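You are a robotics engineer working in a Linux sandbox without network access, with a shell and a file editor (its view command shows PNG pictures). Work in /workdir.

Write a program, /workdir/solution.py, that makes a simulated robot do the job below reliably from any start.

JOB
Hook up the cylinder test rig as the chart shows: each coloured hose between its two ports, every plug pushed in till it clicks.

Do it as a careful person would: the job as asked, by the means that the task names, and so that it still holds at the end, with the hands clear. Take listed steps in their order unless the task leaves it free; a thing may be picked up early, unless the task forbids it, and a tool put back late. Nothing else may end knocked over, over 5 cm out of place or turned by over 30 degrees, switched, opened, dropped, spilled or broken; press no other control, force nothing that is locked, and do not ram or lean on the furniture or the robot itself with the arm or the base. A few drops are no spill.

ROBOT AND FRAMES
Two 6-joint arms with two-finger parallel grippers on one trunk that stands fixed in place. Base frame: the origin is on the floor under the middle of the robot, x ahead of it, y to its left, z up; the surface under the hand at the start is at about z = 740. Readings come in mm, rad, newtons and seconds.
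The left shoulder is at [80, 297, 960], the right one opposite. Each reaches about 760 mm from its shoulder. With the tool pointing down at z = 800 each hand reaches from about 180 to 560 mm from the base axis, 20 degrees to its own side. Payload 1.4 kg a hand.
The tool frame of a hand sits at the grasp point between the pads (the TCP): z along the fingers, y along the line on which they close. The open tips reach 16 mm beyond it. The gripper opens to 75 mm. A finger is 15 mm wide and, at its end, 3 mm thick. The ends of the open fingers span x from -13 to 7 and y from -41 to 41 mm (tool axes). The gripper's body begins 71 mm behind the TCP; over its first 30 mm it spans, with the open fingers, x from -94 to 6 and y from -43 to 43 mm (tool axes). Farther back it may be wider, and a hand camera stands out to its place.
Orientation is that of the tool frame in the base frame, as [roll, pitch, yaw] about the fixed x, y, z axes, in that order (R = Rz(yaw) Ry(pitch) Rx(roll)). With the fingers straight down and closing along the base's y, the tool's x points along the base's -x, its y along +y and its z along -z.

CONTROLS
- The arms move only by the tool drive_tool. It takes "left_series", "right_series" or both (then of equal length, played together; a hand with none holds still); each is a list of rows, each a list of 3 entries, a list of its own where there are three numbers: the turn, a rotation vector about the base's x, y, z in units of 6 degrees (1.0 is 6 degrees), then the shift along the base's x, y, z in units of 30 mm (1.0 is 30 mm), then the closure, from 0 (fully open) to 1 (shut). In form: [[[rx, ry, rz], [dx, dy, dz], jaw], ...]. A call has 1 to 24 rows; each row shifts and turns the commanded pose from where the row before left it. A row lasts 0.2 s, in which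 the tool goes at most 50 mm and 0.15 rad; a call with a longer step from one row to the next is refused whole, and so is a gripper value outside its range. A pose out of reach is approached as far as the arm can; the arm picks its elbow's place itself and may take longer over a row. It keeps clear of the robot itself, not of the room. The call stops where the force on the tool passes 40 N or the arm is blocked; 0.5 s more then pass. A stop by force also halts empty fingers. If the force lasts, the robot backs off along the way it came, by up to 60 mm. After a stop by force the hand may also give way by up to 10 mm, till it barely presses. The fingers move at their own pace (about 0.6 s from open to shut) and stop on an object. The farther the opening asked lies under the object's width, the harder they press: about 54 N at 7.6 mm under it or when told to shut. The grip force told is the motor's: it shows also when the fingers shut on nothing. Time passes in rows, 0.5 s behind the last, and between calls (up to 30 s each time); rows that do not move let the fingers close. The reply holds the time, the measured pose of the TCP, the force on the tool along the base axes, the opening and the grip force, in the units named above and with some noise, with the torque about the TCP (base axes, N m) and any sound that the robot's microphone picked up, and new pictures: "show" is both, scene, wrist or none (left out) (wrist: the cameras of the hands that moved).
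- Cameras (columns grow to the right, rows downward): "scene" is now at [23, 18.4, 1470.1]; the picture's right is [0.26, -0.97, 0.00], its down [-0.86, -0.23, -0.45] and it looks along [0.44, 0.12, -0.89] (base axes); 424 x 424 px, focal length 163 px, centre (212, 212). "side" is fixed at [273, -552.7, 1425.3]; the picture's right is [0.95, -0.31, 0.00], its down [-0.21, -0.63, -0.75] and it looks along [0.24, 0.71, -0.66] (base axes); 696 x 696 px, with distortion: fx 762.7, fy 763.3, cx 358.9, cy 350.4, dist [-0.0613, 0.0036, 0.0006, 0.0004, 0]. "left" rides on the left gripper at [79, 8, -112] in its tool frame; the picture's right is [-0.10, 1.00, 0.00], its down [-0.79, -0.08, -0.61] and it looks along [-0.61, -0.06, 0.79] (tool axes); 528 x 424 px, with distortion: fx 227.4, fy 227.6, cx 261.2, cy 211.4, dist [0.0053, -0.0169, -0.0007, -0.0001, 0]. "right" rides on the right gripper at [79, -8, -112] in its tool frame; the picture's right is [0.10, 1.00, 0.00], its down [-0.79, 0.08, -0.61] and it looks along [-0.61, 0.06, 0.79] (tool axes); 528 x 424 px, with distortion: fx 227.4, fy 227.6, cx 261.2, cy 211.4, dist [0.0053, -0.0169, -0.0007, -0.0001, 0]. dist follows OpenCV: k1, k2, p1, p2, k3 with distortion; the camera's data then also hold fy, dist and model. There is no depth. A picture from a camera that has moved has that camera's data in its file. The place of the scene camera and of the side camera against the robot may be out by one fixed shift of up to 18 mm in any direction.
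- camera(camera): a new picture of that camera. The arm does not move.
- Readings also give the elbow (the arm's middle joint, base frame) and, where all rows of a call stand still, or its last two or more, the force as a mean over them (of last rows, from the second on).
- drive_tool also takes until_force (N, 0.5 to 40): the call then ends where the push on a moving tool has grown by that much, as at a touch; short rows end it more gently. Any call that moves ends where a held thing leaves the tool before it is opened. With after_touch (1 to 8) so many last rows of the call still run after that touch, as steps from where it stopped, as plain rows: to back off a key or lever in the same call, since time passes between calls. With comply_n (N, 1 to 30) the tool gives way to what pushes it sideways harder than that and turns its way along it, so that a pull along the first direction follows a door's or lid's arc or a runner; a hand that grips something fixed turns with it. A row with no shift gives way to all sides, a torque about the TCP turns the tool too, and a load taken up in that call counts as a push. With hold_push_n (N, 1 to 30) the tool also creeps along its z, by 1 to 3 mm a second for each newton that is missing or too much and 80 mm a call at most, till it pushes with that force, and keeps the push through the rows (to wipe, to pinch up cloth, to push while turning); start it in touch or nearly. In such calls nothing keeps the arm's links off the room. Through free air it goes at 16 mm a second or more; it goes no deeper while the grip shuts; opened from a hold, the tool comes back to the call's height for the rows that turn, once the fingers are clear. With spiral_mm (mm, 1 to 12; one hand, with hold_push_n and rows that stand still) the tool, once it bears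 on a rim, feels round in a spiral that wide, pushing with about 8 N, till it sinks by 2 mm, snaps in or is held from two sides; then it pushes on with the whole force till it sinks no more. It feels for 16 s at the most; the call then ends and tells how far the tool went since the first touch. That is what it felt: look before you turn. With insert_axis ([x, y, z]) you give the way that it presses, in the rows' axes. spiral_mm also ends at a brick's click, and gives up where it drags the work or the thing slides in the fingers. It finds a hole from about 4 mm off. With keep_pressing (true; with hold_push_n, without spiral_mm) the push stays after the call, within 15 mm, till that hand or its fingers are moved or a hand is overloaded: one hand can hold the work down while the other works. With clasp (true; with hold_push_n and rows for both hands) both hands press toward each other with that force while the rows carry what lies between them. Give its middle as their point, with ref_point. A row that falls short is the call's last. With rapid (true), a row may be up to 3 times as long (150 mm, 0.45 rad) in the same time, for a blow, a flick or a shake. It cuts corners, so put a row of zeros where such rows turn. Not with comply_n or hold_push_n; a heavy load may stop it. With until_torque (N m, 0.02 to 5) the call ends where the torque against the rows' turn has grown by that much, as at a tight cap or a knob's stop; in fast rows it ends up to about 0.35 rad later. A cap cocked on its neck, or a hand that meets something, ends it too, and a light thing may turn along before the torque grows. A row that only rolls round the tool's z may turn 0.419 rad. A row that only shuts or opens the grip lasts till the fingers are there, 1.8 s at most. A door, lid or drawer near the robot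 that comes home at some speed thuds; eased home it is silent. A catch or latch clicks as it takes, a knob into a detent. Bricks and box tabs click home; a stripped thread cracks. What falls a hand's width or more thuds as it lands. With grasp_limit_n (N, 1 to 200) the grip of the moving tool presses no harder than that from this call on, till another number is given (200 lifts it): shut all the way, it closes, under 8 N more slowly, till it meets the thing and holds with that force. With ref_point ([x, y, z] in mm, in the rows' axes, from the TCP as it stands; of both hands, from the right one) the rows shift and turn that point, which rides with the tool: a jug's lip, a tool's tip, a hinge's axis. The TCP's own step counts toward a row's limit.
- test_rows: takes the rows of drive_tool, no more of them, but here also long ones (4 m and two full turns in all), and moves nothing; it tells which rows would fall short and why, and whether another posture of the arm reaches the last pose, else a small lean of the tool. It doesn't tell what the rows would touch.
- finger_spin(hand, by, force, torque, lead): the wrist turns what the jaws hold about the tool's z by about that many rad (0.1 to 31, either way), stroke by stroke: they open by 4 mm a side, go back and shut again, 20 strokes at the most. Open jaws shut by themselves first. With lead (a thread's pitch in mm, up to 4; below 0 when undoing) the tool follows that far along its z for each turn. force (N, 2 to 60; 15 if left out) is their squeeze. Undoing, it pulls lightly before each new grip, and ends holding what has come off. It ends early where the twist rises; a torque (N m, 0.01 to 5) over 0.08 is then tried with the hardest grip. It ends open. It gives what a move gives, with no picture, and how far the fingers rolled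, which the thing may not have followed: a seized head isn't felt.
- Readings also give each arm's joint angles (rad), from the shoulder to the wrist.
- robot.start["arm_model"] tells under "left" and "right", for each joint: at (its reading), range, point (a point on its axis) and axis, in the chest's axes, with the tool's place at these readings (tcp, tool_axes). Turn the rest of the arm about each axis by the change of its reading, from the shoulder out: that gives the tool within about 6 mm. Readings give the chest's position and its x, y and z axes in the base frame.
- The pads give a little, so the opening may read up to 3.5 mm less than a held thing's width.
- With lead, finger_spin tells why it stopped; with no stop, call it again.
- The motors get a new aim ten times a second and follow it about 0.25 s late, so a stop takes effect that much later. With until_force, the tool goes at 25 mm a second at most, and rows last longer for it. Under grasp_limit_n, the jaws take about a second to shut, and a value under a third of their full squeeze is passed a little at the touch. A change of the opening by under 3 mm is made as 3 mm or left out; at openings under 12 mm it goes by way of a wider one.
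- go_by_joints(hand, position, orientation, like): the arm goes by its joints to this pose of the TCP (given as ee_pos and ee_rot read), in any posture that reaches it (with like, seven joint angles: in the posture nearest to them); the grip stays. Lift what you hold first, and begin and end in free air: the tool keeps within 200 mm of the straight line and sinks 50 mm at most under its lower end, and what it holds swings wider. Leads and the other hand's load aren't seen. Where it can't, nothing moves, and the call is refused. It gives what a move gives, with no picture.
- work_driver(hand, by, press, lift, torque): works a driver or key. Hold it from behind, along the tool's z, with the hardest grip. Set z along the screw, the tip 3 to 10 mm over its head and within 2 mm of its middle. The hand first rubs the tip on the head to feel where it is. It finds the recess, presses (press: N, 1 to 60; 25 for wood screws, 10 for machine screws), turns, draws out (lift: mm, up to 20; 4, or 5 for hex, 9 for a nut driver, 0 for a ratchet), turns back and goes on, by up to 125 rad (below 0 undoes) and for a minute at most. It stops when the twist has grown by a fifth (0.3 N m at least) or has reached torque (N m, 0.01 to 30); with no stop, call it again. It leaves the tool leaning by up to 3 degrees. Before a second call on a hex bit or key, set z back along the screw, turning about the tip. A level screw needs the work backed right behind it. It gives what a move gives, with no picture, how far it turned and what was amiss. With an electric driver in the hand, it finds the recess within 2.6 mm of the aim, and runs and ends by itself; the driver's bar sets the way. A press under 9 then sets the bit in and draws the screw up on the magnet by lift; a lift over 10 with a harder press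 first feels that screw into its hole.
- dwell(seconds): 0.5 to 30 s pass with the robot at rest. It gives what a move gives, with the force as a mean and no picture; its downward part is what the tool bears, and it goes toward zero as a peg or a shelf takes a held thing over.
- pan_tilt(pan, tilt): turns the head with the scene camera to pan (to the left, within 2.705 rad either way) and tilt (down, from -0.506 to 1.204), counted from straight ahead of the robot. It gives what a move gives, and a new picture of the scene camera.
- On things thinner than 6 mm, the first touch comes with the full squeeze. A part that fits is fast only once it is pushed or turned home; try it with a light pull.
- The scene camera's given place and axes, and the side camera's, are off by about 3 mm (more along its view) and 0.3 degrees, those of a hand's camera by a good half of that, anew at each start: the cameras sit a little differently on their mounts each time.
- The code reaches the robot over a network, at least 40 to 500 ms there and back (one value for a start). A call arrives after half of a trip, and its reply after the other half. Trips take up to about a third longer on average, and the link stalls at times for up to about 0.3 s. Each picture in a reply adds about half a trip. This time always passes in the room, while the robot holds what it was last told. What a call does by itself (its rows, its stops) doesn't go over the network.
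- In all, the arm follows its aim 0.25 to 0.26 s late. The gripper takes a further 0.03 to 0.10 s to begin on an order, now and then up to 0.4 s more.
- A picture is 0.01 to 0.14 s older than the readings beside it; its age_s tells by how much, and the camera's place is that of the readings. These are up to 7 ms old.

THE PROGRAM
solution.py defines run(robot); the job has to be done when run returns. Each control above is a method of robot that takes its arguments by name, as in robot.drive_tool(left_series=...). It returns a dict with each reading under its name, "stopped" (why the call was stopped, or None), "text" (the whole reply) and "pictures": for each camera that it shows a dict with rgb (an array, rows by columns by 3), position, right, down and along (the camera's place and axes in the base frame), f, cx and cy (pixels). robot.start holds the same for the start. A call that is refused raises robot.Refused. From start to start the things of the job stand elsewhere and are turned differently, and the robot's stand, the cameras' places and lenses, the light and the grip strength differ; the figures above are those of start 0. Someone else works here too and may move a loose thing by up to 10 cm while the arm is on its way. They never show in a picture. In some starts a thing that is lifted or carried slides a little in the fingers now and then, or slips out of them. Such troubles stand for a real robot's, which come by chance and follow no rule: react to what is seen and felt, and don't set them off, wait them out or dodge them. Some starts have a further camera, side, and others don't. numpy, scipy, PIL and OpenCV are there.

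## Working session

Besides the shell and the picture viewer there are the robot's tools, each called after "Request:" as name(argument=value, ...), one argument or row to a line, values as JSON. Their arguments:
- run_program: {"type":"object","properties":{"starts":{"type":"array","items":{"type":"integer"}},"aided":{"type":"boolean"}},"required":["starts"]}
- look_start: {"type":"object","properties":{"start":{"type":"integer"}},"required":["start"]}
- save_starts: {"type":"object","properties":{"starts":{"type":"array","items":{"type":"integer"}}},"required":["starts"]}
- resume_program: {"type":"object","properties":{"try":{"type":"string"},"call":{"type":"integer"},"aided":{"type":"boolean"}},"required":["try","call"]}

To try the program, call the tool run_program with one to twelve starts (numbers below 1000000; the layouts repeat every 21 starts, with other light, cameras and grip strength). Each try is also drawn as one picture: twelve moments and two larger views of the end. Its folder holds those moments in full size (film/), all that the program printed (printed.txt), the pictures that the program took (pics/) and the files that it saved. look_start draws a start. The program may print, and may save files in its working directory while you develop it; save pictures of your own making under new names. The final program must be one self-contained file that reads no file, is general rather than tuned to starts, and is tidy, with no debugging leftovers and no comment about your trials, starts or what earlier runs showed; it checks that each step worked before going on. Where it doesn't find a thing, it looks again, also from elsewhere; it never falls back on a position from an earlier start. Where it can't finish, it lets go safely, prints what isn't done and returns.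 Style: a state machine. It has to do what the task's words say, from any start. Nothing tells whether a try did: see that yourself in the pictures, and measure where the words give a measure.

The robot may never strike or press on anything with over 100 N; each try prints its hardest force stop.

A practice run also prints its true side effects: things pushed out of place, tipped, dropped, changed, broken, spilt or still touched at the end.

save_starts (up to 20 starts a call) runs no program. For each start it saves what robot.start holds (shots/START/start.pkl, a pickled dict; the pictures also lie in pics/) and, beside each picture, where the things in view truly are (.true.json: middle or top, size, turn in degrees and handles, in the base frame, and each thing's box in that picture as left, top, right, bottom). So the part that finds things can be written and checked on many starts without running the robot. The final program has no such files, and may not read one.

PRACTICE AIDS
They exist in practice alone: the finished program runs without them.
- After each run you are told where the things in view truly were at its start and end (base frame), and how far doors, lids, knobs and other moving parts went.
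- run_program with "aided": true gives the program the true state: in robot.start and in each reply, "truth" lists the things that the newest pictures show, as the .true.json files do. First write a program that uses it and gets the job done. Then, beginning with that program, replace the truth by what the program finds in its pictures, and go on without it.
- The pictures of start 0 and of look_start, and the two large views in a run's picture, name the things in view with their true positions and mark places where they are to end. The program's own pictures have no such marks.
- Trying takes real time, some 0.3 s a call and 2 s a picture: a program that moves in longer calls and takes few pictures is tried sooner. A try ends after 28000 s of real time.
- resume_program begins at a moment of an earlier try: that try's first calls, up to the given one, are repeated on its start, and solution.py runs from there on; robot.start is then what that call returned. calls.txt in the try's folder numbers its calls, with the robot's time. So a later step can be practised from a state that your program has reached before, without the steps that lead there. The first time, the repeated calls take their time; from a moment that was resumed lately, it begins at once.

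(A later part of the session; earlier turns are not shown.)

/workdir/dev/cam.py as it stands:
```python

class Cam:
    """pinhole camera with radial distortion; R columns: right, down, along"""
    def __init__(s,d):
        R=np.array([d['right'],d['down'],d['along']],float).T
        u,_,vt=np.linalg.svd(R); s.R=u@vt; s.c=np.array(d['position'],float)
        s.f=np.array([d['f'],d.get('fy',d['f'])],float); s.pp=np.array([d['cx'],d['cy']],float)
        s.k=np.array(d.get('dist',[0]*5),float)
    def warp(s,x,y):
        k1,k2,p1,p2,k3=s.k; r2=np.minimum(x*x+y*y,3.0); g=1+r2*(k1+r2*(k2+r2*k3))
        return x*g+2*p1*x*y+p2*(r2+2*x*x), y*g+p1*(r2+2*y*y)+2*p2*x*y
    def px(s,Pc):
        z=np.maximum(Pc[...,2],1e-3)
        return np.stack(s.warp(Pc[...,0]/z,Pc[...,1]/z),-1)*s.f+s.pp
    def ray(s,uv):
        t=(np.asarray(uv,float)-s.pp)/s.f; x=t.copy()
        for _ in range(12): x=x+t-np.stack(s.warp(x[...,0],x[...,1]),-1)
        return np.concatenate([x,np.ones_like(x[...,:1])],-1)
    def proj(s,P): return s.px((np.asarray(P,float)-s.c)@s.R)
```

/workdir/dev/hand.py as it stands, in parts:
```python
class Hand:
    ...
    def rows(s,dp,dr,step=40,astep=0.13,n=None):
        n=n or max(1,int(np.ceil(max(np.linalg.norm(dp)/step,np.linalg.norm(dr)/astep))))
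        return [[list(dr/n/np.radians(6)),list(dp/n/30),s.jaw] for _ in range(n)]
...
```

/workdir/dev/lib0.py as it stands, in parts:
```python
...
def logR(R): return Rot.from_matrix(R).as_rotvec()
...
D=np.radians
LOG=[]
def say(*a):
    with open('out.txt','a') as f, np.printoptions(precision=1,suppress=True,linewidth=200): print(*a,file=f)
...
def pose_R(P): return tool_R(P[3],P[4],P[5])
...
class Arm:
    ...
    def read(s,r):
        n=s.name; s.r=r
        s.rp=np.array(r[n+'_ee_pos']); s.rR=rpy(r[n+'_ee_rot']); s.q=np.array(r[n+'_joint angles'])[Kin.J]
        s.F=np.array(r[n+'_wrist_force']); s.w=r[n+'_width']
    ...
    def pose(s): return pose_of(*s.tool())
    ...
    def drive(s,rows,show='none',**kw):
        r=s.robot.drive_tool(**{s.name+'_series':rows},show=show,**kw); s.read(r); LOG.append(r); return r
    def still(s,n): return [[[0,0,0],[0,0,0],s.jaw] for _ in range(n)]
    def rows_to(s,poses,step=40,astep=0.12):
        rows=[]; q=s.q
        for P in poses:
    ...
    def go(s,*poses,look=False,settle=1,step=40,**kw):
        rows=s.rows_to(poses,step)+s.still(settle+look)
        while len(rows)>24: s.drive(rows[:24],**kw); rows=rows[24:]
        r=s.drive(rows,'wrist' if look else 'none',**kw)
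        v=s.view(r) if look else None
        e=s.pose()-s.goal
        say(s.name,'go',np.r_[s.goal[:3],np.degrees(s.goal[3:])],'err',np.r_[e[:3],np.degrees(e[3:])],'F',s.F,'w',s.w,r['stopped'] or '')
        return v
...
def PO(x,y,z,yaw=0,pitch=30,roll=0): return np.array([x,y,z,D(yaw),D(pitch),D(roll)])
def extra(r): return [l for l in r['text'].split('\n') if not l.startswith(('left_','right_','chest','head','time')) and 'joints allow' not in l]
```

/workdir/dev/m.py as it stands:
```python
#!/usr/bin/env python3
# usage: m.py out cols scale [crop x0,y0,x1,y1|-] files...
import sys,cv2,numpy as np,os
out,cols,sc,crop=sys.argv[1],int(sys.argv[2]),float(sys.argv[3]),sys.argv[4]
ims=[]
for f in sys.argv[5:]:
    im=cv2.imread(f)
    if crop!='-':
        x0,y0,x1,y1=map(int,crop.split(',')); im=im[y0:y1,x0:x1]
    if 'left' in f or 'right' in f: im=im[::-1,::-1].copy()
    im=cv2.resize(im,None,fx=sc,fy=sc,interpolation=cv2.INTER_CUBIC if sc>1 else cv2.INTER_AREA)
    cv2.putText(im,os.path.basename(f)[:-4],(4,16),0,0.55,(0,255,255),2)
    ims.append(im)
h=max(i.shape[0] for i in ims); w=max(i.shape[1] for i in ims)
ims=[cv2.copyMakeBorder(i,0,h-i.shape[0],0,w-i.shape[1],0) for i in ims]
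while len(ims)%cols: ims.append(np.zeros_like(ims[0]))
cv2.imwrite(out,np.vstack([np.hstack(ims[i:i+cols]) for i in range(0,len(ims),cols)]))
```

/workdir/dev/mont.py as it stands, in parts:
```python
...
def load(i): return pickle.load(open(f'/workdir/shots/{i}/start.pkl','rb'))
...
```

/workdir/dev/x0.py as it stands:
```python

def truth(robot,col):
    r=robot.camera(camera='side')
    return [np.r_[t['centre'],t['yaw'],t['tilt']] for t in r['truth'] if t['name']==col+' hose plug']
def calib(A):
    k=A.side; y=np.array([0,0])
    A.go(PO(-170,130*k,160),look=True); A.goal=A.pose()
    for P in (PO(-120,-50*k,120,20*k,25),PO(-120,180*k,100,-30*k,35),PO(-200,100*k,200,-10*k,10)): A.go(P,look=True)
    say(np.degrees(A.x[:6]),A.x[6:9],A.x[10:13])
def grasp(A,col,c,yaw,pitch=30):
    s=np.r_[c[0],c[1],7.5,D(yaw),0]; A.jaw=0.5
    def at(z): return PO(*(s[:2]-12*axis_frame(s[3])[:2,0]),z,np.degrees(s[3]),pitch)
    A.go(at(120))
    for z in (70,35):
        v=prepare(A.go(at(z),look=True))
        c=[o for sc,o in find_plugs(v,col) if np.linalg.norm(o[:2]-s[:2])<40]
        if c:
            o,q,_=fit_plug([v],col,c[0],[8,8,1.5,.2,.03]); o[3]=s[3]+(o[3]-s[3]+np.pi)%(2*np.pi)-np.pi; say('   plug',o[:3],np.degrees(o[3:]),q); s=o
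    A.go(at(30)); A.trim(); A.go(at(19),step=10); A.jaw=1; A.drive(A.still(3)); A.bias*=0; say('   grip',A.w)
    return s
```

```bash
cd /workdir; cat runs/011_start0*/out.txt | cut -c1-200 | head -48;  python3 - <<'E'
import pickle
log=pickle.load(open('runs/011_start0/log.pkl','rb'))
import re
for i,r in enumerate(log[1:]):
    for l in r['text'].split('\n'):
        if 'reach' in l: print(i,l)
E
python3 dev/m.py dev/v.png 3 1 - $(ls runs/011_start0/pics/0*_left.png | head -7)
```

```text
right go [-215. -330.  240.    0.    0.    0.] err [-2.8 -0.3  0.4 -0.7 -0.4 -0.1] F [-1.2  0.7 -1. ] w 74.9 
  view left ['AIR', 'IN', 'OUT', 'P', 'A', '1', '2'] n 372/466 innov [ 33.6 -85.5   0.3] [ 1.9  4.8 -1.6]
left go [-170.  130.  160.    0.   30.    0.] err [ 25.2 -86.   -7.3  -2.5  -5.2   2. ] F [-0.1  0.4  1.9] w 74.9 
  view left ['AIR', 'IN', 'OUT', 'A', 'B', '1', '2'] n 325/431 innov [2.9 1.2 0.4] [0.  0.5 0.2]
left go [-120.  -50.  120.   20.   25.    0.] err [ 2.  -0.6  0.7 -0.4 -0.3 -0.4] F [-1.3  0.8 -0.5] w 74.9 
  view left ['AIR', 'OUT', 'P'] n 276/369 innov [ 1.5 -1.  -0.8] [-0.2 -0.1  0.2]
left go [-120.  180.  100.  -30.   35.    0.] err [ 2.1 -0.3  1.2  0.6 -0.4 -0.1] F [ 1.  -0.3  0.6] w 74.9 
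  view left ['AIR', 'OUT'] n 235/288 innov [0.6 0.5 1.4] [-0.  -0.1  0. ]
left go [-200.  100.  200.  -10.   10.    0.] err [ 0.2  0.5 -0.7 -0.9  0.4 -0.2] F [-1.4  1.  -2.2] w 74.9 
[-0.   0.5  0.4  3.6 -2.2 -2.2] [468.6  90.2 740.1] [-0.2  0.3  1.2]
left go [-231. -200.  120.  -85.   30.    0.] err [ 0.2  5.  -0.1  1.  -0.6 -0.2] F [-1.3  1.4  0.5] w 38.2 
left go [-231. -200.   70.  -85.   30.    0.] err [-0.8  3.1  0.8  0.4 -0.1 -0.3] F [ 0.5 -0.2  1.6] w 38.2 
   plug [-229.4 -219.5    7.9] [-85.4   0.1] 0.6703497167997999
left go [-230.4 -207.5   35.   -85.4   30.     0. ] err [-1.7  3.3 -0.2  0.3 -0.3 -0.2] F [-1.2  3.5  1.4] w 38.2 
   plug [-230.1 -222.9    7.6] [-85.4   0.2] 0.6645526396189915
left go [-231.  -211.    30.   -85.4   30.     0. ] err [-0.8  2.7  0.5  0.1 -0.5 -0.3] F [-0.5  4.3  1.4] w 38.2 
left go [-231.  -211.    30.   -85.4   30.     0. ] err [-0.1 -0.1 -0.6  0.1 -0.3 -0.2] F [-0.5  1.5  1.4] w 38.2 
left go [-231.  -211.    19.   -85.4   30.     0. ] err [ 0.5  0.7  1.5  0.2 -0.5 -0.3] F [-0.9  2.7  7.7] w 38.2 
   grip 13.7
[array([ 235.,  197.,  747., -175.,   90.]), array([ 257., -115.,  748.,  -13.,   90.])]
left go [-231.  -211.    48.   -85.6   30.     0. ] err [-1.4  0.2 -3.8  0.1  0.4 -0.5] F [-0.3  0.2 -1.3] w 13.7 
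   0 26.9 [array([ 234.,  196.,  747., -176.,   90.]), array([ 258., -114.,  770.,  -10.,   90.])]
left go [-231.1 -210.    48.   -75.6   30.     0. ] err [-1.2  2.2 -3.6 -0.8 -0.6 -0.2] F [ 2.  -2.9 -0.7] w 13.7 
   10 28.7 [array([ 234.,  199.,  748., -179.,   90.]), array([ 258., -111.,  770.,   25.,   90.])]
left go [-231.3 -207.2   48.   -65.6   30.     0. ] err [-1.2  2.6 -3.5 -1.  -0.9 -0.1] F [ 2.2 -2.6 -2. ] w 13.7 
   20 30.6 [array([234., 199., 748., 175.,  90.]), array([ 258., -107.,  770.,   35.,   90.])]
left go [-231.5 -205.1   48.   -60.6   30.     0. ] err [-1.6  2.3 -3.6 -0.8 -0.9  0.2] F [ 2.7 -2.6 -2.3] w 13.7 
   25 32.2 [array([233., 198., 748., 173.,  90.]), array([ 259., -105.,  770.,   35.,   90.])]
left go [-231.7 -202.4   48.   -55.6   30.     0. ] err [-1.3 -0.3 -3.7 -5.6 -0.8  0.2] F [ 1.7 -2.5 -0.9] w 13.7 
   30 33.5 [array([233., 198., 748., 173.,  90.]), array([ 259., -105.,  770.,   35.,   90.])]
left go [-231.9 -199.4   48.   -50.6   30.     0. ] err [ -1.1  -3.3  -3.6 -10.6  -0.8   0.2] F [ 0.6 -1.8 -0.8] w 13.7 
   35 34.9 [array([233., 198., 748., 173.,  90.]), array([ 258., -105.,  770.,   35.,   90.])]
left go [-232.2 -195.8   48.   -45.6   30.     0. ] err [ -0.9  -6.8  -3.6 -15.6  -0.8   0.2] F [ 2.1 -2.2 -1.7] w 13.7 
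   40 36.2 [array([233., 198., 748., 173.,  90.]), array([ 258., -105.,  770.,   34.,   90.])]
left go [-232.5 -191.8   48.   -40.6   30.     0. ] err [ -0.6 -10.8  -3.5 -20.6  -0.8   0.2] F [ 1.2 -1.8 -1.3] w 13.7 
   45 37.5 [array([233., 198., 748., 172.,  90.]), array([ 258., -105.,  770.,   34.,   90.])]
left go [-232.9 -187.3   48.   -35.6   30.     0. ] err [ -0.3 -15.3  -3.5 -25.6  -0.8   0.2] F [ 1.3 -2.5 -1.8] w 13.7 
   50 38.9 [array([233., 198., 748., 172.,  90.]), array([ 258., -105.,  770.,   34.,   90.])]
left go [-233.7 -176.9   48.   -25.6   30.     0. ] err [  0.4 -25.7  -3.3 -35.6  -0.8   0.2] F [ 1.3 -1.6 -1.1] w 13.7 
   60 40.2 [array([233., 198., 748., 172.,  90.]), array([ 258., -105.,  770.,   34.,   90.])]
left go [-233.7 -176.9   48.   -25.6   30.     0. ] err [  0.4 -25.7  -3.3 -35.6  -0.8   0.2] F [ 0.4 -0.7 -2.3] w 13.7 
   60 41.8 [array([233., 198., 748., 172.,  90.]), array([ 258., -105.,  770.,   33.,   90.])]
left go [-231.7 -202.4   48.   -55.6   30.     0. ] err [  2.3 -29.1   3.3 -34.    0.4   0.1] F [-2.1  2.5  0.5] w 13.7 
   30 44.2 [array([ 226.,  171.,  748., -171.,   90.]), array([ 258., -135.,  777.,  -11.,   90.])]
left go [-231.  -211.    48.   -85.6   30.     0. ] err [  1.3 -29.    3.4 -33.5   0.3   0.4] F [-3.2  3.4  0.6] w 13.7 
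   0 46.6 [array([248., 150., 748.,  22.,  90.]), array([ 257., -143.,  777.,  -29.,   90.])]
left go [-231.  -211.    19.   -85.4   30.     0. ] err [ -1.7 -25.6   3.9 -34.1  -0.3  -0.6] F [-1.8  0.8  1.3] w 13.7 
left go [-231.  -211.   120.   -85.4   30.     0. ] err [  1.3 -30.1  -0.8 -34.2   0.2  -0.1] F [-1.1  1.6 -1.7] w 37.4 
16 left hand out of reach, approached as far as the arm can: row 1 (row 1: the arm would meet the robot's body; short by 3.0 mm and 0.087 rad)
17 left hand out of reach, approached as far as the arm can: row 1 (row 1: the arm would meet the robot's body; short by 3.0 mm and 0.087 rad)
18 left hand out of reach, approached as far as the arm can: row 1 (row 1: the arm would meet the robot's body; short by 3.0 mm and 0.087 rad)
19 left hand out of reach, approached as far as the arm can: row 1 (row 1: the arm would meet the robot's body; short by 4.0 mm and 0.087 rad)
20 left hand out of reach, approached as far as the arm can: row 1 (row 1: the arm would meet the robot's body; short by 4.0 mm and 0.087 rad)
21 left hand out of reach, approached as far as the arm can: row 1 (row 1: the arm would meet the robot's body; short by 5.0 mm and 0.087 rad)
28 left hand out of reach, approached as far as the arm can: row 3 (row 3: the arm can't take that pose from this posture; short by 34.0 mm and 0.07 rad)
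```

View /workdir/dev/v.png

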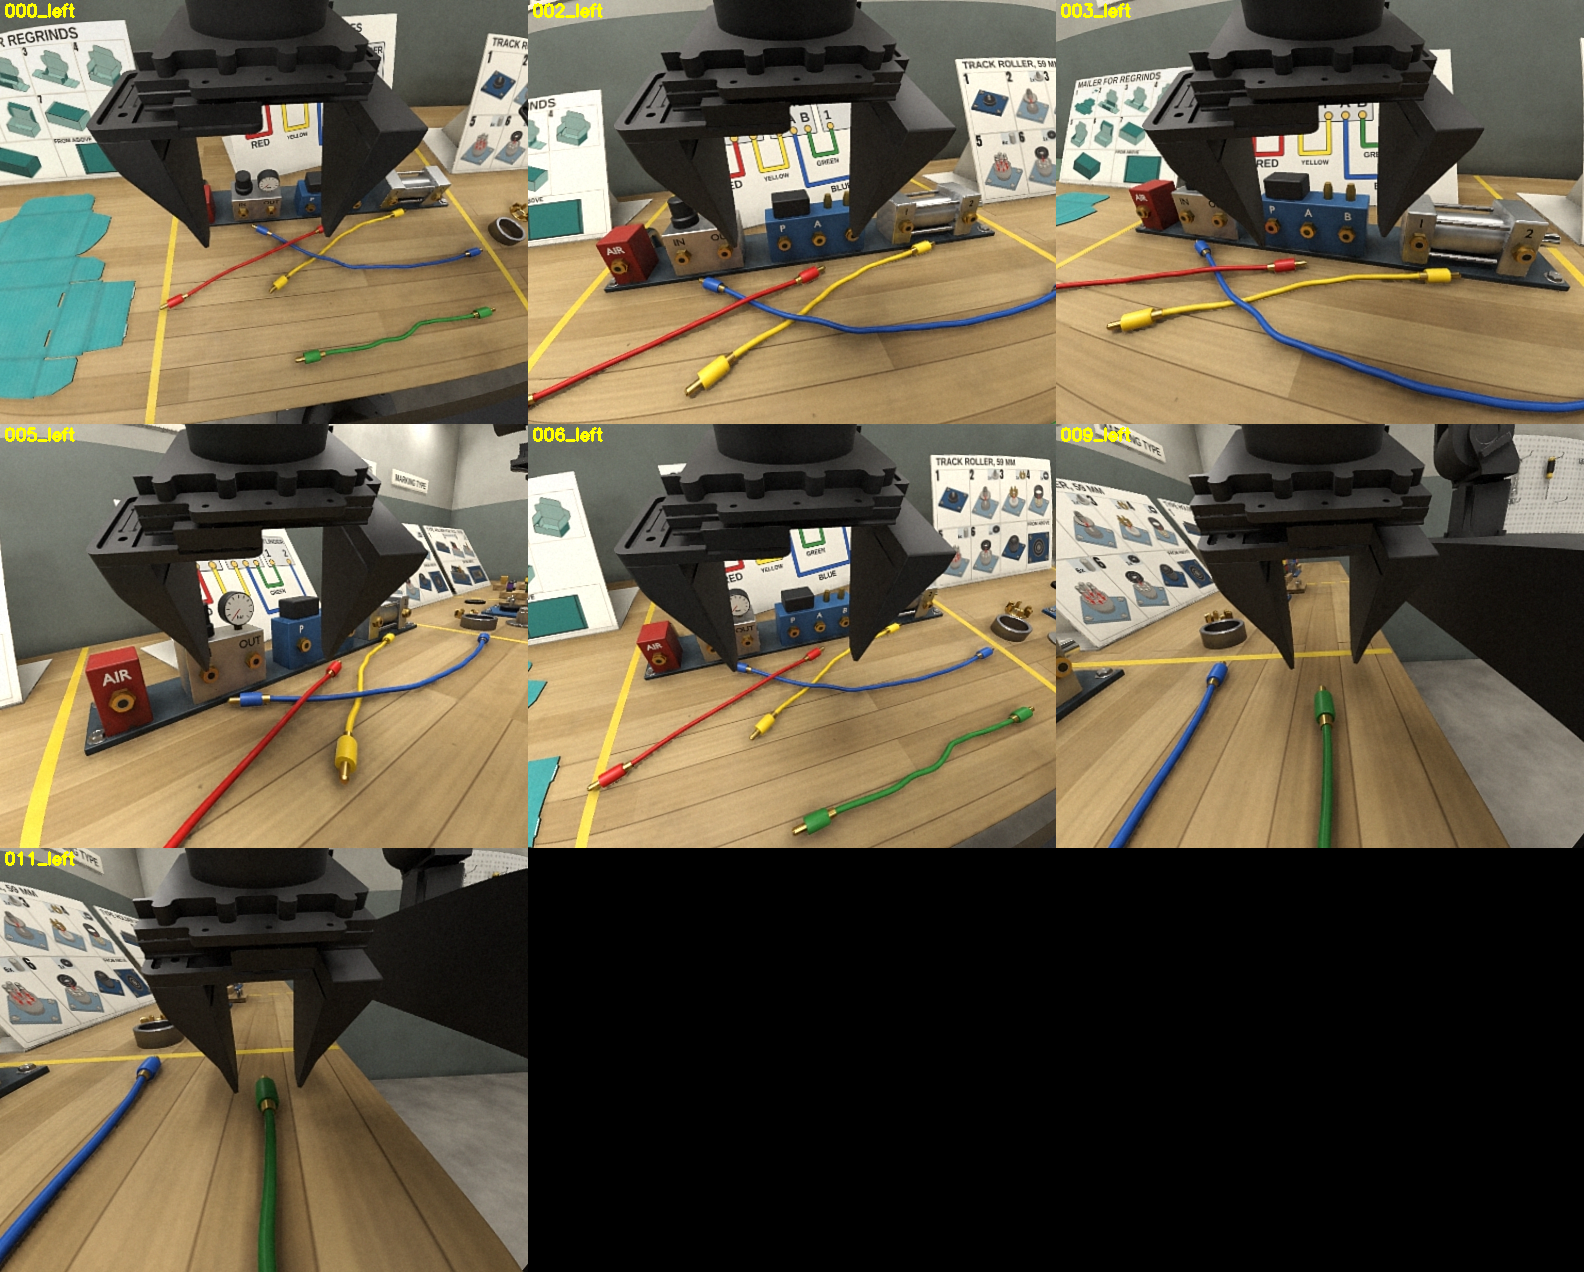

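```bash
cd /workdir/dev; python3 - <<'E'
s=open('arm.py').read()
s=s.replace("""s.read(r); LOG.append(r); return r""","""s.read(r); LOG.append(r)
        s.short=bool(r['stopped']) or 'out of reach' in r['text']
        if s.short: say('  SHORT',extra(r)); s.cp,s.cR=s.rp.copy(),s.rR.copy(); s.goal=s.pose(); s.bias*=0
        return r""")
s=s.replace("while len(rows)>24: s.drive(rows[:24],**kw); rows=rows[24:]","while len(rows)>24:\n            s.drive(rows[:24],**kw); rows=s.still(2) if s.short else rows[24:]")
open('arm.py','w').write(s)
E
cat base.py cam.py rig.py plug.py arm.py > lib0.py
python3 - <<'E'
import json,glob
for i in range(21):
    for f in glob.glob(f'/workdir/shots/{i}/pics/*.true.json'):
        c=[t['centre'] for t in json.load(open(f))['things'] if t['name']=='hose chart']
        if c: print(i,c[0][0]-242,c[0][1]-4,end=' | '); break
E
```

```text
20 441.0 -163.0 | 
```

```bash
cd /workdir; python3 - <<'E'
import json,glob
t=json.load(open(glob.glob('/workdir/shots/2/pics/*side*.true.json')[0])); print(t.keys()); print([x['name'] for x in t['things']])
for i in range(21):
    seen={}
    for f in glob.glob(f'/workdir/shots/{i}/pics/*.true.json'):
        for t in json.load(open(f))['things']:
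            if 'hose' not in t['name'] or 'chart' in t['name']: seen[t['name']]=t['centre'][:2]
    print(i,seen.get('steel tyre'),len(seen),end=' | ')
E
python3 dev/m.py dev/v.png 5 0.55 - $(for i in $(seq 1 20); do echo shots/$i/pics/*side.png; done)
```

```text
dict_keys(['time_s', 'things'])
['red air hose', 'red hose plug', 'red hose plug', 'yellow air hose', 'yellow hose plug', 'yellow hose plug', 'green air hose', 'green hose plug', 'green hose plug', 'blue air hose', 'blue hose plug', 'blue hose plug', 'steel tyre', 'teal mailer right inner wall', 'flanged inner race', 'teal mailer right wall top']
0 [403.0, -270.0] 4 | 1 [453.0, -320.0] 4 | 2 [453.0, -370.0] 4 | 3 [403.0, -470.0] 4 | 4 [353.0, -320.0] 4 | 5 None 4 | 6 [403.0, -370.0] 4 | 7 [403.0, -370.0] 4 | 8 [353.0, -320.0] 4 | 9 None 4 | 10 [453.0, -470.0] 4 | 11 [403.0, -370.0] 4 | 12 [403.0, -370.0] 4 | 13 [403.0, -320.0] 4 | 14 [403.0, -270.0] 4 | 15 [453.0, -470.0] 4 | 16 None 4 | 17 [453.0, -270.0] 4 | 18 [453.0, -270.0] 4 | 19 [403.0, -420.0] 4 | 20 [353.0, -420.0] 4 | 
```

View /workdir/dev/v.png

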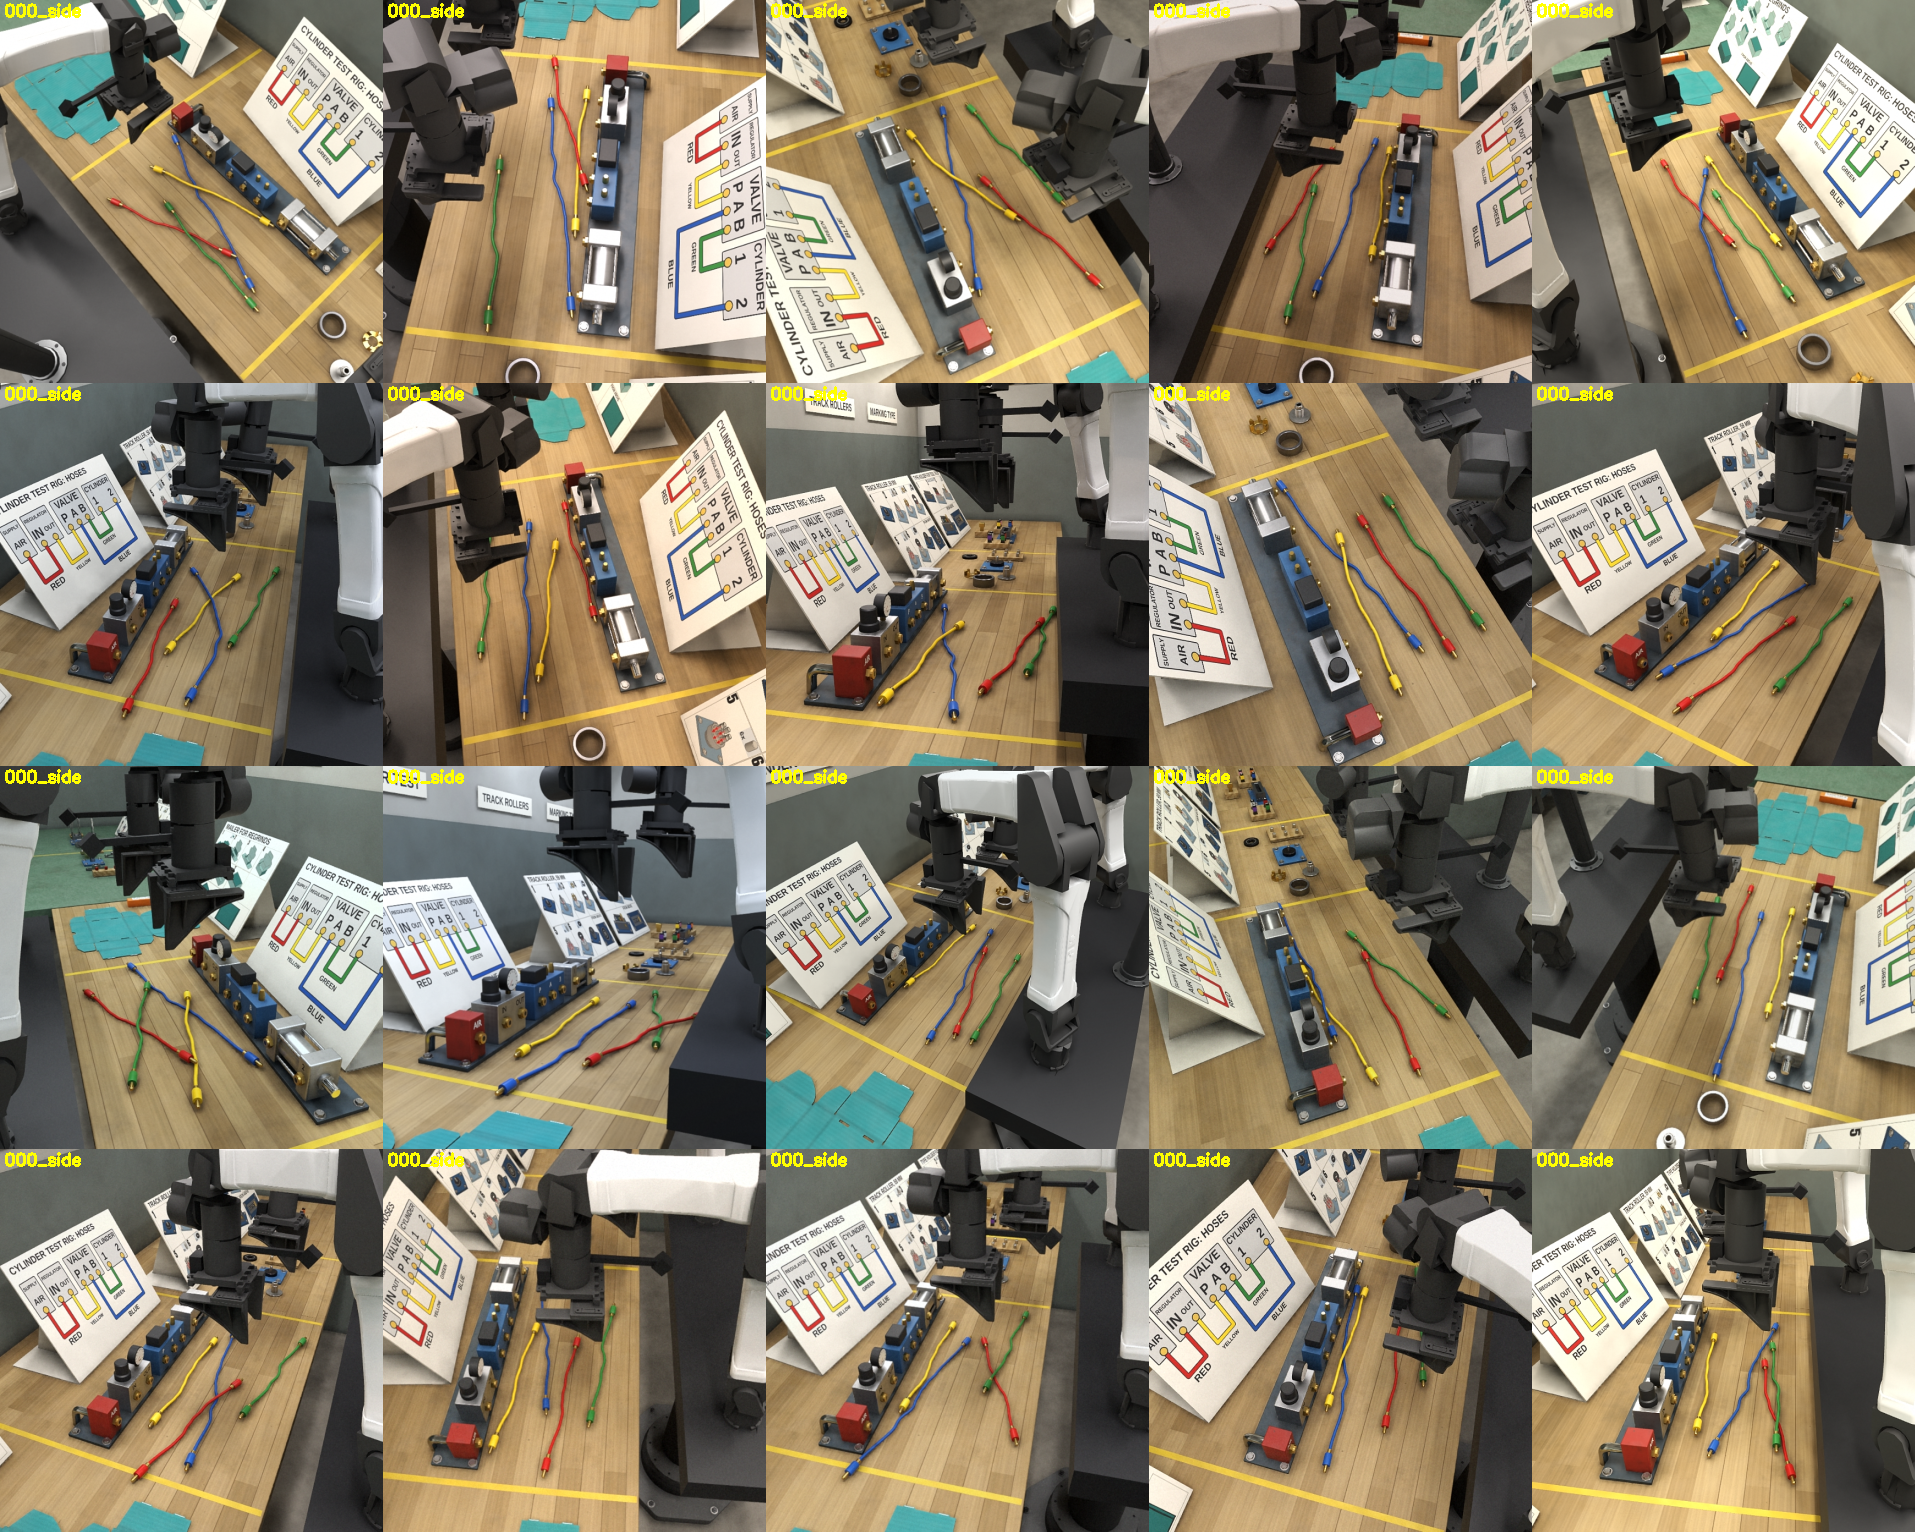

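```bash
cd /workdir/dev; cat > e7.py <<'E'

def run(robot):
    L=Arm(robot,'left'); A=Arm(robot,'right'); O=np.array([540,-4])
    try:
        L.go(PO(-215,330,240,0,0)); calib(A)
        for col,c,yaw,Ln in (('green',(342,27),96,312),('blue',(426,189),100,442)):
            s=grasp(A,col,c-O,yaw); g=A.goal.copy(); T=truth(robot,col); say(T)
            far=min(T,key=lambda t:t[1])[:2]-O; u=far-g[:2]; u/=np.linalg.norm(u); a0=np.arctan2(-u[1],-u[0])
            for al in (0,10,20,25,30,35,40,45,50,60,70,70,80,90):
                P=g.copy(); P[2]=52; P[3]=a0-D(al); P[:2]+=u*Ln*D(al)**2/10
                A.go(P,step=15); say('  ',al,A.r['time_s'],truth(robot,col))
                if A.short: break
            P=A.goal.copy(); P[2]=22; A.go(P); A.jaw=0.5; A.drive(A.still(2)); P[2]=120; A.go(P); say(truth(robot,col))
    finally:
        pickle.dump([robot.start]+LOG,open('log.pkl','wb'))
E
cat lib0.py x0.py e7.py > ../solution.py
```

```text
(no output)
```

Request:
run_program(
  starts=[2],
  aided=true,
)

```text
start 2: the program ran to its end; ended at 79 s after 86 calls; force stops 0; side effects: none; picture: runs/012_start2/film.png
truly, at the start (base frame, mm): red air hose middle [464.0, 155.0, 746.0]; red hose plug middle [419.0, 305.0, 747.0], turned -166.0 degrees; red hose plug middle [517.0, 8.0, 748.0], turned 40.0 degrees; yellow air hose middle [500.0, 66.0, 746.0]; yellow hose plug middle [501.0, 222.0, 748.0], turned 0.0 degrees; yellow hose plug middle [510.0, -90.0, 748.0], turned -177.0 degrees; green air hose middle [359.0, -126.0, 744.0]; green hose plug middle [342.0, 29.0, 747.0], turned -176.0 degrees; green hose plug middle [376.0, -281.0, 747.0], turned 6.0 degrees; blue air hose middle [472.0, -25.0, 744.0]; blue hose plug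 middle [426.0, 191.0, 747.0], turned 9.0 degrees; blue hose plug middle [519.0, -241.0, 747.0], turned 10.0 degrees; steel tyre middle [453.0, -370.0, 752.0], turned -90.0 degrees; teal mailer right inner wall middle [383.0, 406.0, 741.0], turned to 0.0 degrees (shut 90.0, open 0.0); flanged inner race middle [398.0, -450.0, 758.0], turned -90.0 degrees; teal mailer right wall top middle [383.0, 435.0, 741.0], turned to 0.0 degrees (shut 90.0, open 0.0)
truly, at the end (base frame, mm): red air hose middle [466.0, 157.0, 747.0]; red hose plug middle [417.0, 305.0, 748.0], turned -166.0 degrees; red hose plug middle [516.0, 10.0, 748.0], turned 27.0 degrees; yellow air hose middle [498.0, 66.0, 744.0]; yellow hose plug middle [492.0, 222.0, 748.0], turned 2.0 degrees; yellow hose plug middle [502.0, -90.0, 748.0], turned -176.0 degrees; green air hose middle [120.0, -122.0, 54.0]; green hose plug middle [-21.0, -188.0, 53.0], turned 115.0 degrees; green hose plug middle [256.0, -45.0, 45.0], turned -59.0 degrees; blue air hose middle [415.0, -65.0, 744.0]; blue hose plug middle [392.0, 151.0, 747.0], turned 179.0 degrees; blue hose plug middle [493.0, -270.0, 747.0], turned 31.0 degrees; teal mailer right inner wall middle [383.0, 406.0, 741.0], turned to 0.0 degrees (shut 90.0, open 0.0); teal mailer right wall top middle [383.0, 435.0, 741.0], turned to 0.0 degrees (shut 90.0, open 0.0); teal mailer right front ear middle [301.0, 470.0, 741.0], turned to -0.0 degrees (shut 90.0, open 0.0); teal mailer right outer wall middle [383.0, 465.0, 741.0], turned to -0.0 degrees (shut 90.0, open 0.0)
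truly, parts that move: teal mailer right inner wall turns from 90 (shut) to 0 (open) degrees: 0 at the start, 0 to 0 on the way, 0 at the end; teal mailer right wall top turns from 90 (shut) to 0 (open) degrees: 0 at the start, 0 to 0 on the way, 0 at the end; teal mailer right front ear turns from 90 (shut) to 0 (open) degrees: -0 at the start, -0 to -0 on the way, -0 at the end; teal mailer right outer wall turns from 90 (shut) to 0 (open) degrees: -0 at the start, -0 to -0 on the way, -0 at the end
```

```bash
cd /workdir; grep -v '  view\|^right go' runs/012_start2*/out.txt | sed 's/array//g; s/\.,/,/g; s/  */ /g' | cut -c1-200; python3 dev/m.py dev/v.png 6 0.45 - $(ls runs/012_start2/pics/*side.png | sed -n '2~2p')
```

```text
left go [-215. 330. 240. 0. 0. 0.] err [ 1. 0.5 1.3 0.7 -0.2 0.7] F [ 0.4 -0.2 1.6] w 75.0 
[-0. 0.8 -0. 2.4 -0. -3.2] [528. -4. 739.8] [ 0.9 0.6 -1.2]
 plug [-196.3 32. 6.6] [96.6 -0.3] 0.694021597646712
 plug [-195.8 33.4 5.9] [97. -0.5] 0.6340843756844698
 grip 13.2
[([ 343, 29, 748, -169, 90.]), ([ 376, -281, 747, 6, 90.])]
 0 25.1 [([ 343, 29, 778, -162, 91.]), ([ 375, -278, 748, 6, 90.])]
 10 26.4 [([342, 25, 777, 178, 90.]), ([ 375, -282, 748, 13, 90.])]
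 20 27.8 [([344, 22, 776, 172, 90.]), ([ 373, -281, 748, 17, 90.])]
 25 28.9 [([347, 20, 776, 164, 90.]), ([ 372, -281, 748, 19, 90.])]
 30 30.1 [([347, 17, 776, 158, 90.]), ([ 371, -280, 748, 22, 90.])]
 35 31.4 [([348, 14, 777, 162, 91.]), ([ 369, -279, 748, 24, 90.])]
 40 32.5 [([350, 10, 777, 151, 90.]), ([ 368, -279, 748, 25, 90.])]
 45 33.7 [([351, 4, 776, 145, 90.]), ([ 367, -279, 748, 28, 90.])]
 50 34.9 [([352, 0, 776, 141, 90.]), ([ 339, -284, 748, 23, 90.])]
 60 36.2 [([354, -11, 777, 138, 91.]), ([ 332, -286, 748, 24, 90.])]
 70 37.6 [([356, -21, 778, 142, 91.]), ([ 226, -279, 747, -3, 90.])]
 70 38.7 [([356, -21, 778, 141, 91.]), ([159, -51, 590, 15, 14.])]
 80 40.1 [([360, -36, 779, 134, 91.]), ([156, -64, 590, 11, 13.])]
 90 41.4 [([362, -54, 778, 127, 91.]), ([154, -65, 590, 5, 14.])]
[([354, -71, 748, -95, 85.]), ([146, -63, 583, 124, 17.])]
 plug [-111.8 192.6 6.1] [102.3 -0.5] 0.6327058268421408
 plug [-109.7 194.9 6.8] [101.4 0. ] 0.49442597561225665
 SHORT ['right hand out of reach, approached as far as the arm can: row 1 (row 1: the arm is stretched; short by 6.0 mm and 0.017 rad)']
 grip 7.5
[([ 409, 190, 747, -167, 90.]), ([ 517, -238, 748, 12, 90.])]
 0 58.3 [([ 407, 188, 778, -167, 91.]), ([ 518, -237, 748, 13, 90.])]
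 10 59.6 [([ 418, 195, 779, -175, 91.]), ([ 517, -229, 748, 18, 90.])]
 20 61.0 [([ 436, 204, 795, -179, 92.]), ([ 513, -220, 748, 18, 91.])]
 25 62.1 [([430, 189, 770, 163, 89.]), ([ 517, -229, 748, 23, 90.])]
 30 63.3 [([433, 185, 770, 159, 90.]), ([ 519, -231, 748, 24, 90.])]
 35 64.5 [([436, 181, 770, 154, 89.]), ([ 518, -231, 748, 24, 90.])]
 40 65.6 [([438, 175, 770, 150, 90.]), ([ 519, -232, 748, 27, 90.])]
 45 66.8 [([443, 170, 770, 144, 89.]), ([ 519, -232, 748, 27, 90.])]
 50 68.0 [([444, 163, 771, 141, 90.]), ([ 519, -232, 748, 29, 90.])]
 60 69.3 [([450, 146, 771, 131, 90.]), ([ 519, -232, 747, 34, 90.])]
 70 70.7 [([456, 126, 772, 122, 90.]), ([ 518, -234, 747, 39, 90.])]
 70 71.8 [([456, 126, 772, 122, 90.]), ([ 518, -234, 747, 39, 90.])]
 80 73.2 [([464, 101, 773, 112, 90.]), ([ 516, -236, 747, 44, 90.])]
 90 74.5 [([470, 73, 773, 103, 90.]), ([ 514, -241, 748, 51, 90.])]
[([392, 151, 747, 179, 90.]), ([ 493, -270, 747, 31, 90.])]
```

View /workdir/dev/v.png

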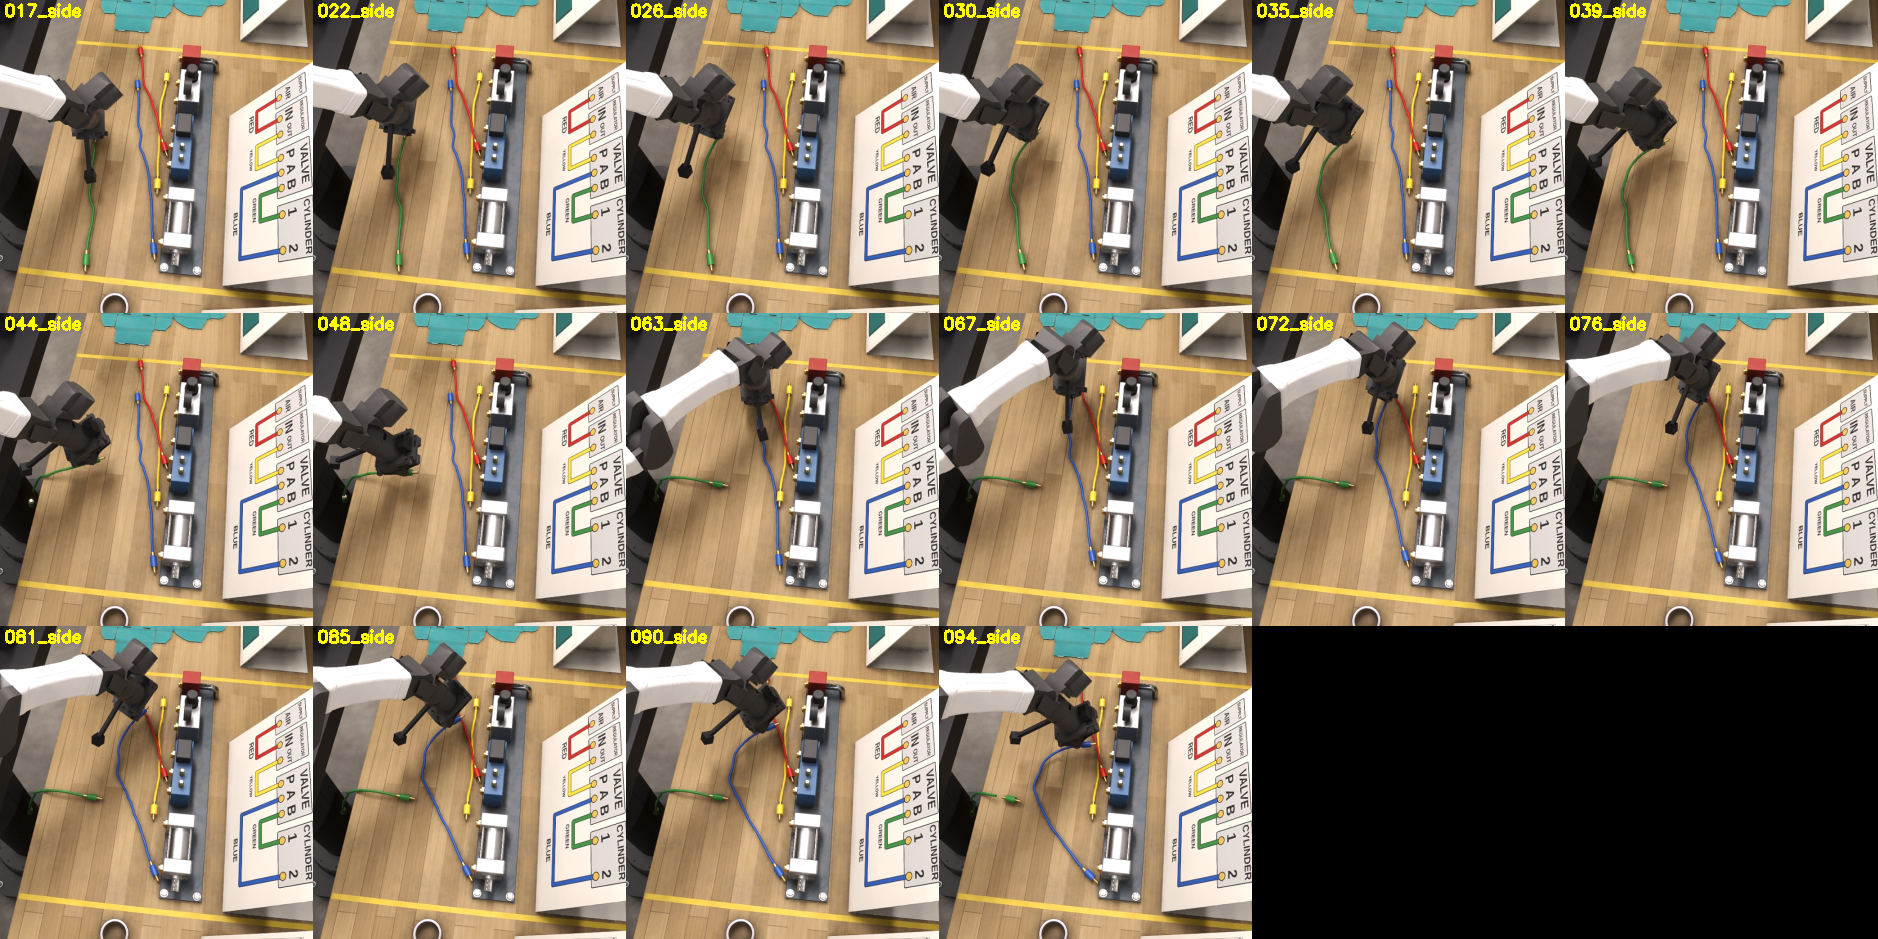

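```bash
cd /workdir/dev; cat > e8.py <<'E'

def run(robot):
    L=Arm(robot,'left'); A=Arm(robot,'right'); out=[]
    for a in (L,A): a.x[6:9]=0,0,740; a.goal=a.pose()
    A.go(PO(300,-480,200,0,20)); L.go(PO(330,50,130,-45,20))
    def probe(P,d,n):
        rows=[[list(logR(pose_R(P)@L.cR.T)/D(6)),list((P[:3]+[0,0,740]-L.cp)/30),0.5]]+[[[0,0,0],list(np.array(d)/30),0.5]]*n
        r=robot.test_rows(left_series=rows); out.append((P,d,r['text'])); return r
    r=probe(PO(340,0,19,-90),[-10,0,0],23); say(r)
    for z,pitch,roll in ((19,30,0),(19,15,0),(19,40,0),(19,30,-20),(19,30,20),(80,30,0),(160,30,0),(240,30,0)):
        for yaw in (-160,-140,-120,-105,-90,-75,-60,-45,-30,0,30):
            probe(PO(360,0,z,yaw,pitch,roll),[-10,0,0],23)
    for y in (100,200,300,400):
        for yaw in (-120,-90,-60,0,60,90,120): probe(PO(380,y,19,yaw,30,0),[-10,0,0],23)
    pickle.dump(out,open('probe.pkl','wb'))
E
cat lib0.py x0.py e8.py > ../solution.py
```

```text
(no output)
```

Request:
run_program(
  starts=[2],
)

```text
start 2: the program ran to its end; ended at 16 s after 119 calls; force stops 0; side effects: none; picture: runs/013_start2/film.png
truly, at the start (base frame, mm): red air hose middle [464.0, 155.0, 746.0]; red hose plug middle [419.0, 305.0, 747.0], turned -166.0 degrees; red hose plug middle [517.0, 8.0, 748.0], turned 40.0 degrees; yellow air hose middle [500.0, 66.0, 746.0]; yellow hose plug middle [501.0, 222.0, 748.0], turned 0.0 degrees; yellow hose plug middle [510.0, -90.0, 748.0], turned -177.0 degrees; green air hose middle [359.0, -126.0, 744.0]; green hose plug middle [342.0, 29.0, 747.0], turned -176.0 degrees; green hose plug middle [376.0, -281.0, 747.0], turned 6.0 degrees; blue air hose middle [472.0, -25.0, 744.0]; blue hose plug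 middle [426.0, 191.0, 747.0], turned 9.0 degrees; blue hose plug middle [519.0, -241.0, 747.0], turned 10.0 degrees; steel tyre middle [453.0, -370.0, 752.0], turned -90.0 degrees; teal mailer right inner wall middle [383.0, 406.0, 741.0], turned to 0.0 degrees (shut 90.0, open 0.0); flanged inner race middle [398.0, -450.0, 758.0], turned -90.0 degrees; teal mailer right wall top middle [383.0, 435.0, 741.0], turned to 0.0 degrees (shut 90.0, open 0.0)
truly, at the end (base frame, mm): red air hose middle [464.0, 155.0, 746.0]; red hose plug middle [419.0, 305.0, 747.0], turned -166.0 degrees; red hose plug middle [517.0, 8.0, 748.0], turned 40.0 degrees; yellow air hose middle [500.0, 66.0, 746.0]; yellow hose plug middle [501.0, 222.0, 748.0], turned 0.0 degrees; yellow hose plug middle [510.0, -90.0, 748.0], turned -177.0 degrees; green air hose middle [359.0, -126.0, 744.0]; green hose plug middle [342.0, 29.0, 747.0], turned -176.0 degrees; green hose plug middle [376.0, -281.0, 747.0], turned 6.0 degrees; blue air hose middle [472.0, -25.0, 744.0]; blue hose plug middle [426.0, 191.0, 747.0], turned 9.0 degrees; blue hose plug middle [519.0, -241.0, 747.0], turned 10.0 degrees; flanged inner race middle [398.0, -450.0, 758.0], turned -90.0 degrees; steel tyre middle [453.0, -370.0, 752.0], turned -90.0 degrees; brass cage middle [498.0, -455.0, 749.0], turned -80.0 degrees; roller block middle [423.0, -700.0, 746.0], turned -90.0 degrees
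truly, parts that move: teal mailer right inner wall turns from 90 (shut) to 0 (open) degrees: 0 at the start, 0 to 0 on the way, 0 at the end; teal mailer right wall top turns from 90 (shut) to 0 (open) degrees: 0 at the start, 0 to 0 on the way, 0 at the end
```

```bash
cd /workdir; cat runs/013_start2/out.txt | cut -c1-1500
```

```text
right go [ 300. -480.  200.    0.   20.    0.] err [-3.4  1.6  3.3 -1.  -0.7 -0.1] F [-2.1  0.8 -0.9] w 75.0 
left go [330.  50. 130. -45.  20.   0.] err [-0.7  2.   0.3  1.1 -0.5  0.3] F [-0.8 -0.2  0.5] w 75.0 
{'stopped': None, 'text': "left hand would fall short: row 13, 14, 15, 16, 17, 18, 19, 20, 21, 22, 23, 24 (row 13: the arm would meet the robot's body; short by 8.0 mm and 0.0 rad; no clear posture reaches the last pose from here)", 'left hand would fall short': "row 13, 14, 15, 16, 17, 18, 19, 20, 21, 22, 23, 24 (row 13: the arm would meet the robot's body; short by 8.0 mm and 0.0 rad; no clear posture reaches the last pose from here)", 'pictures': {}}
```

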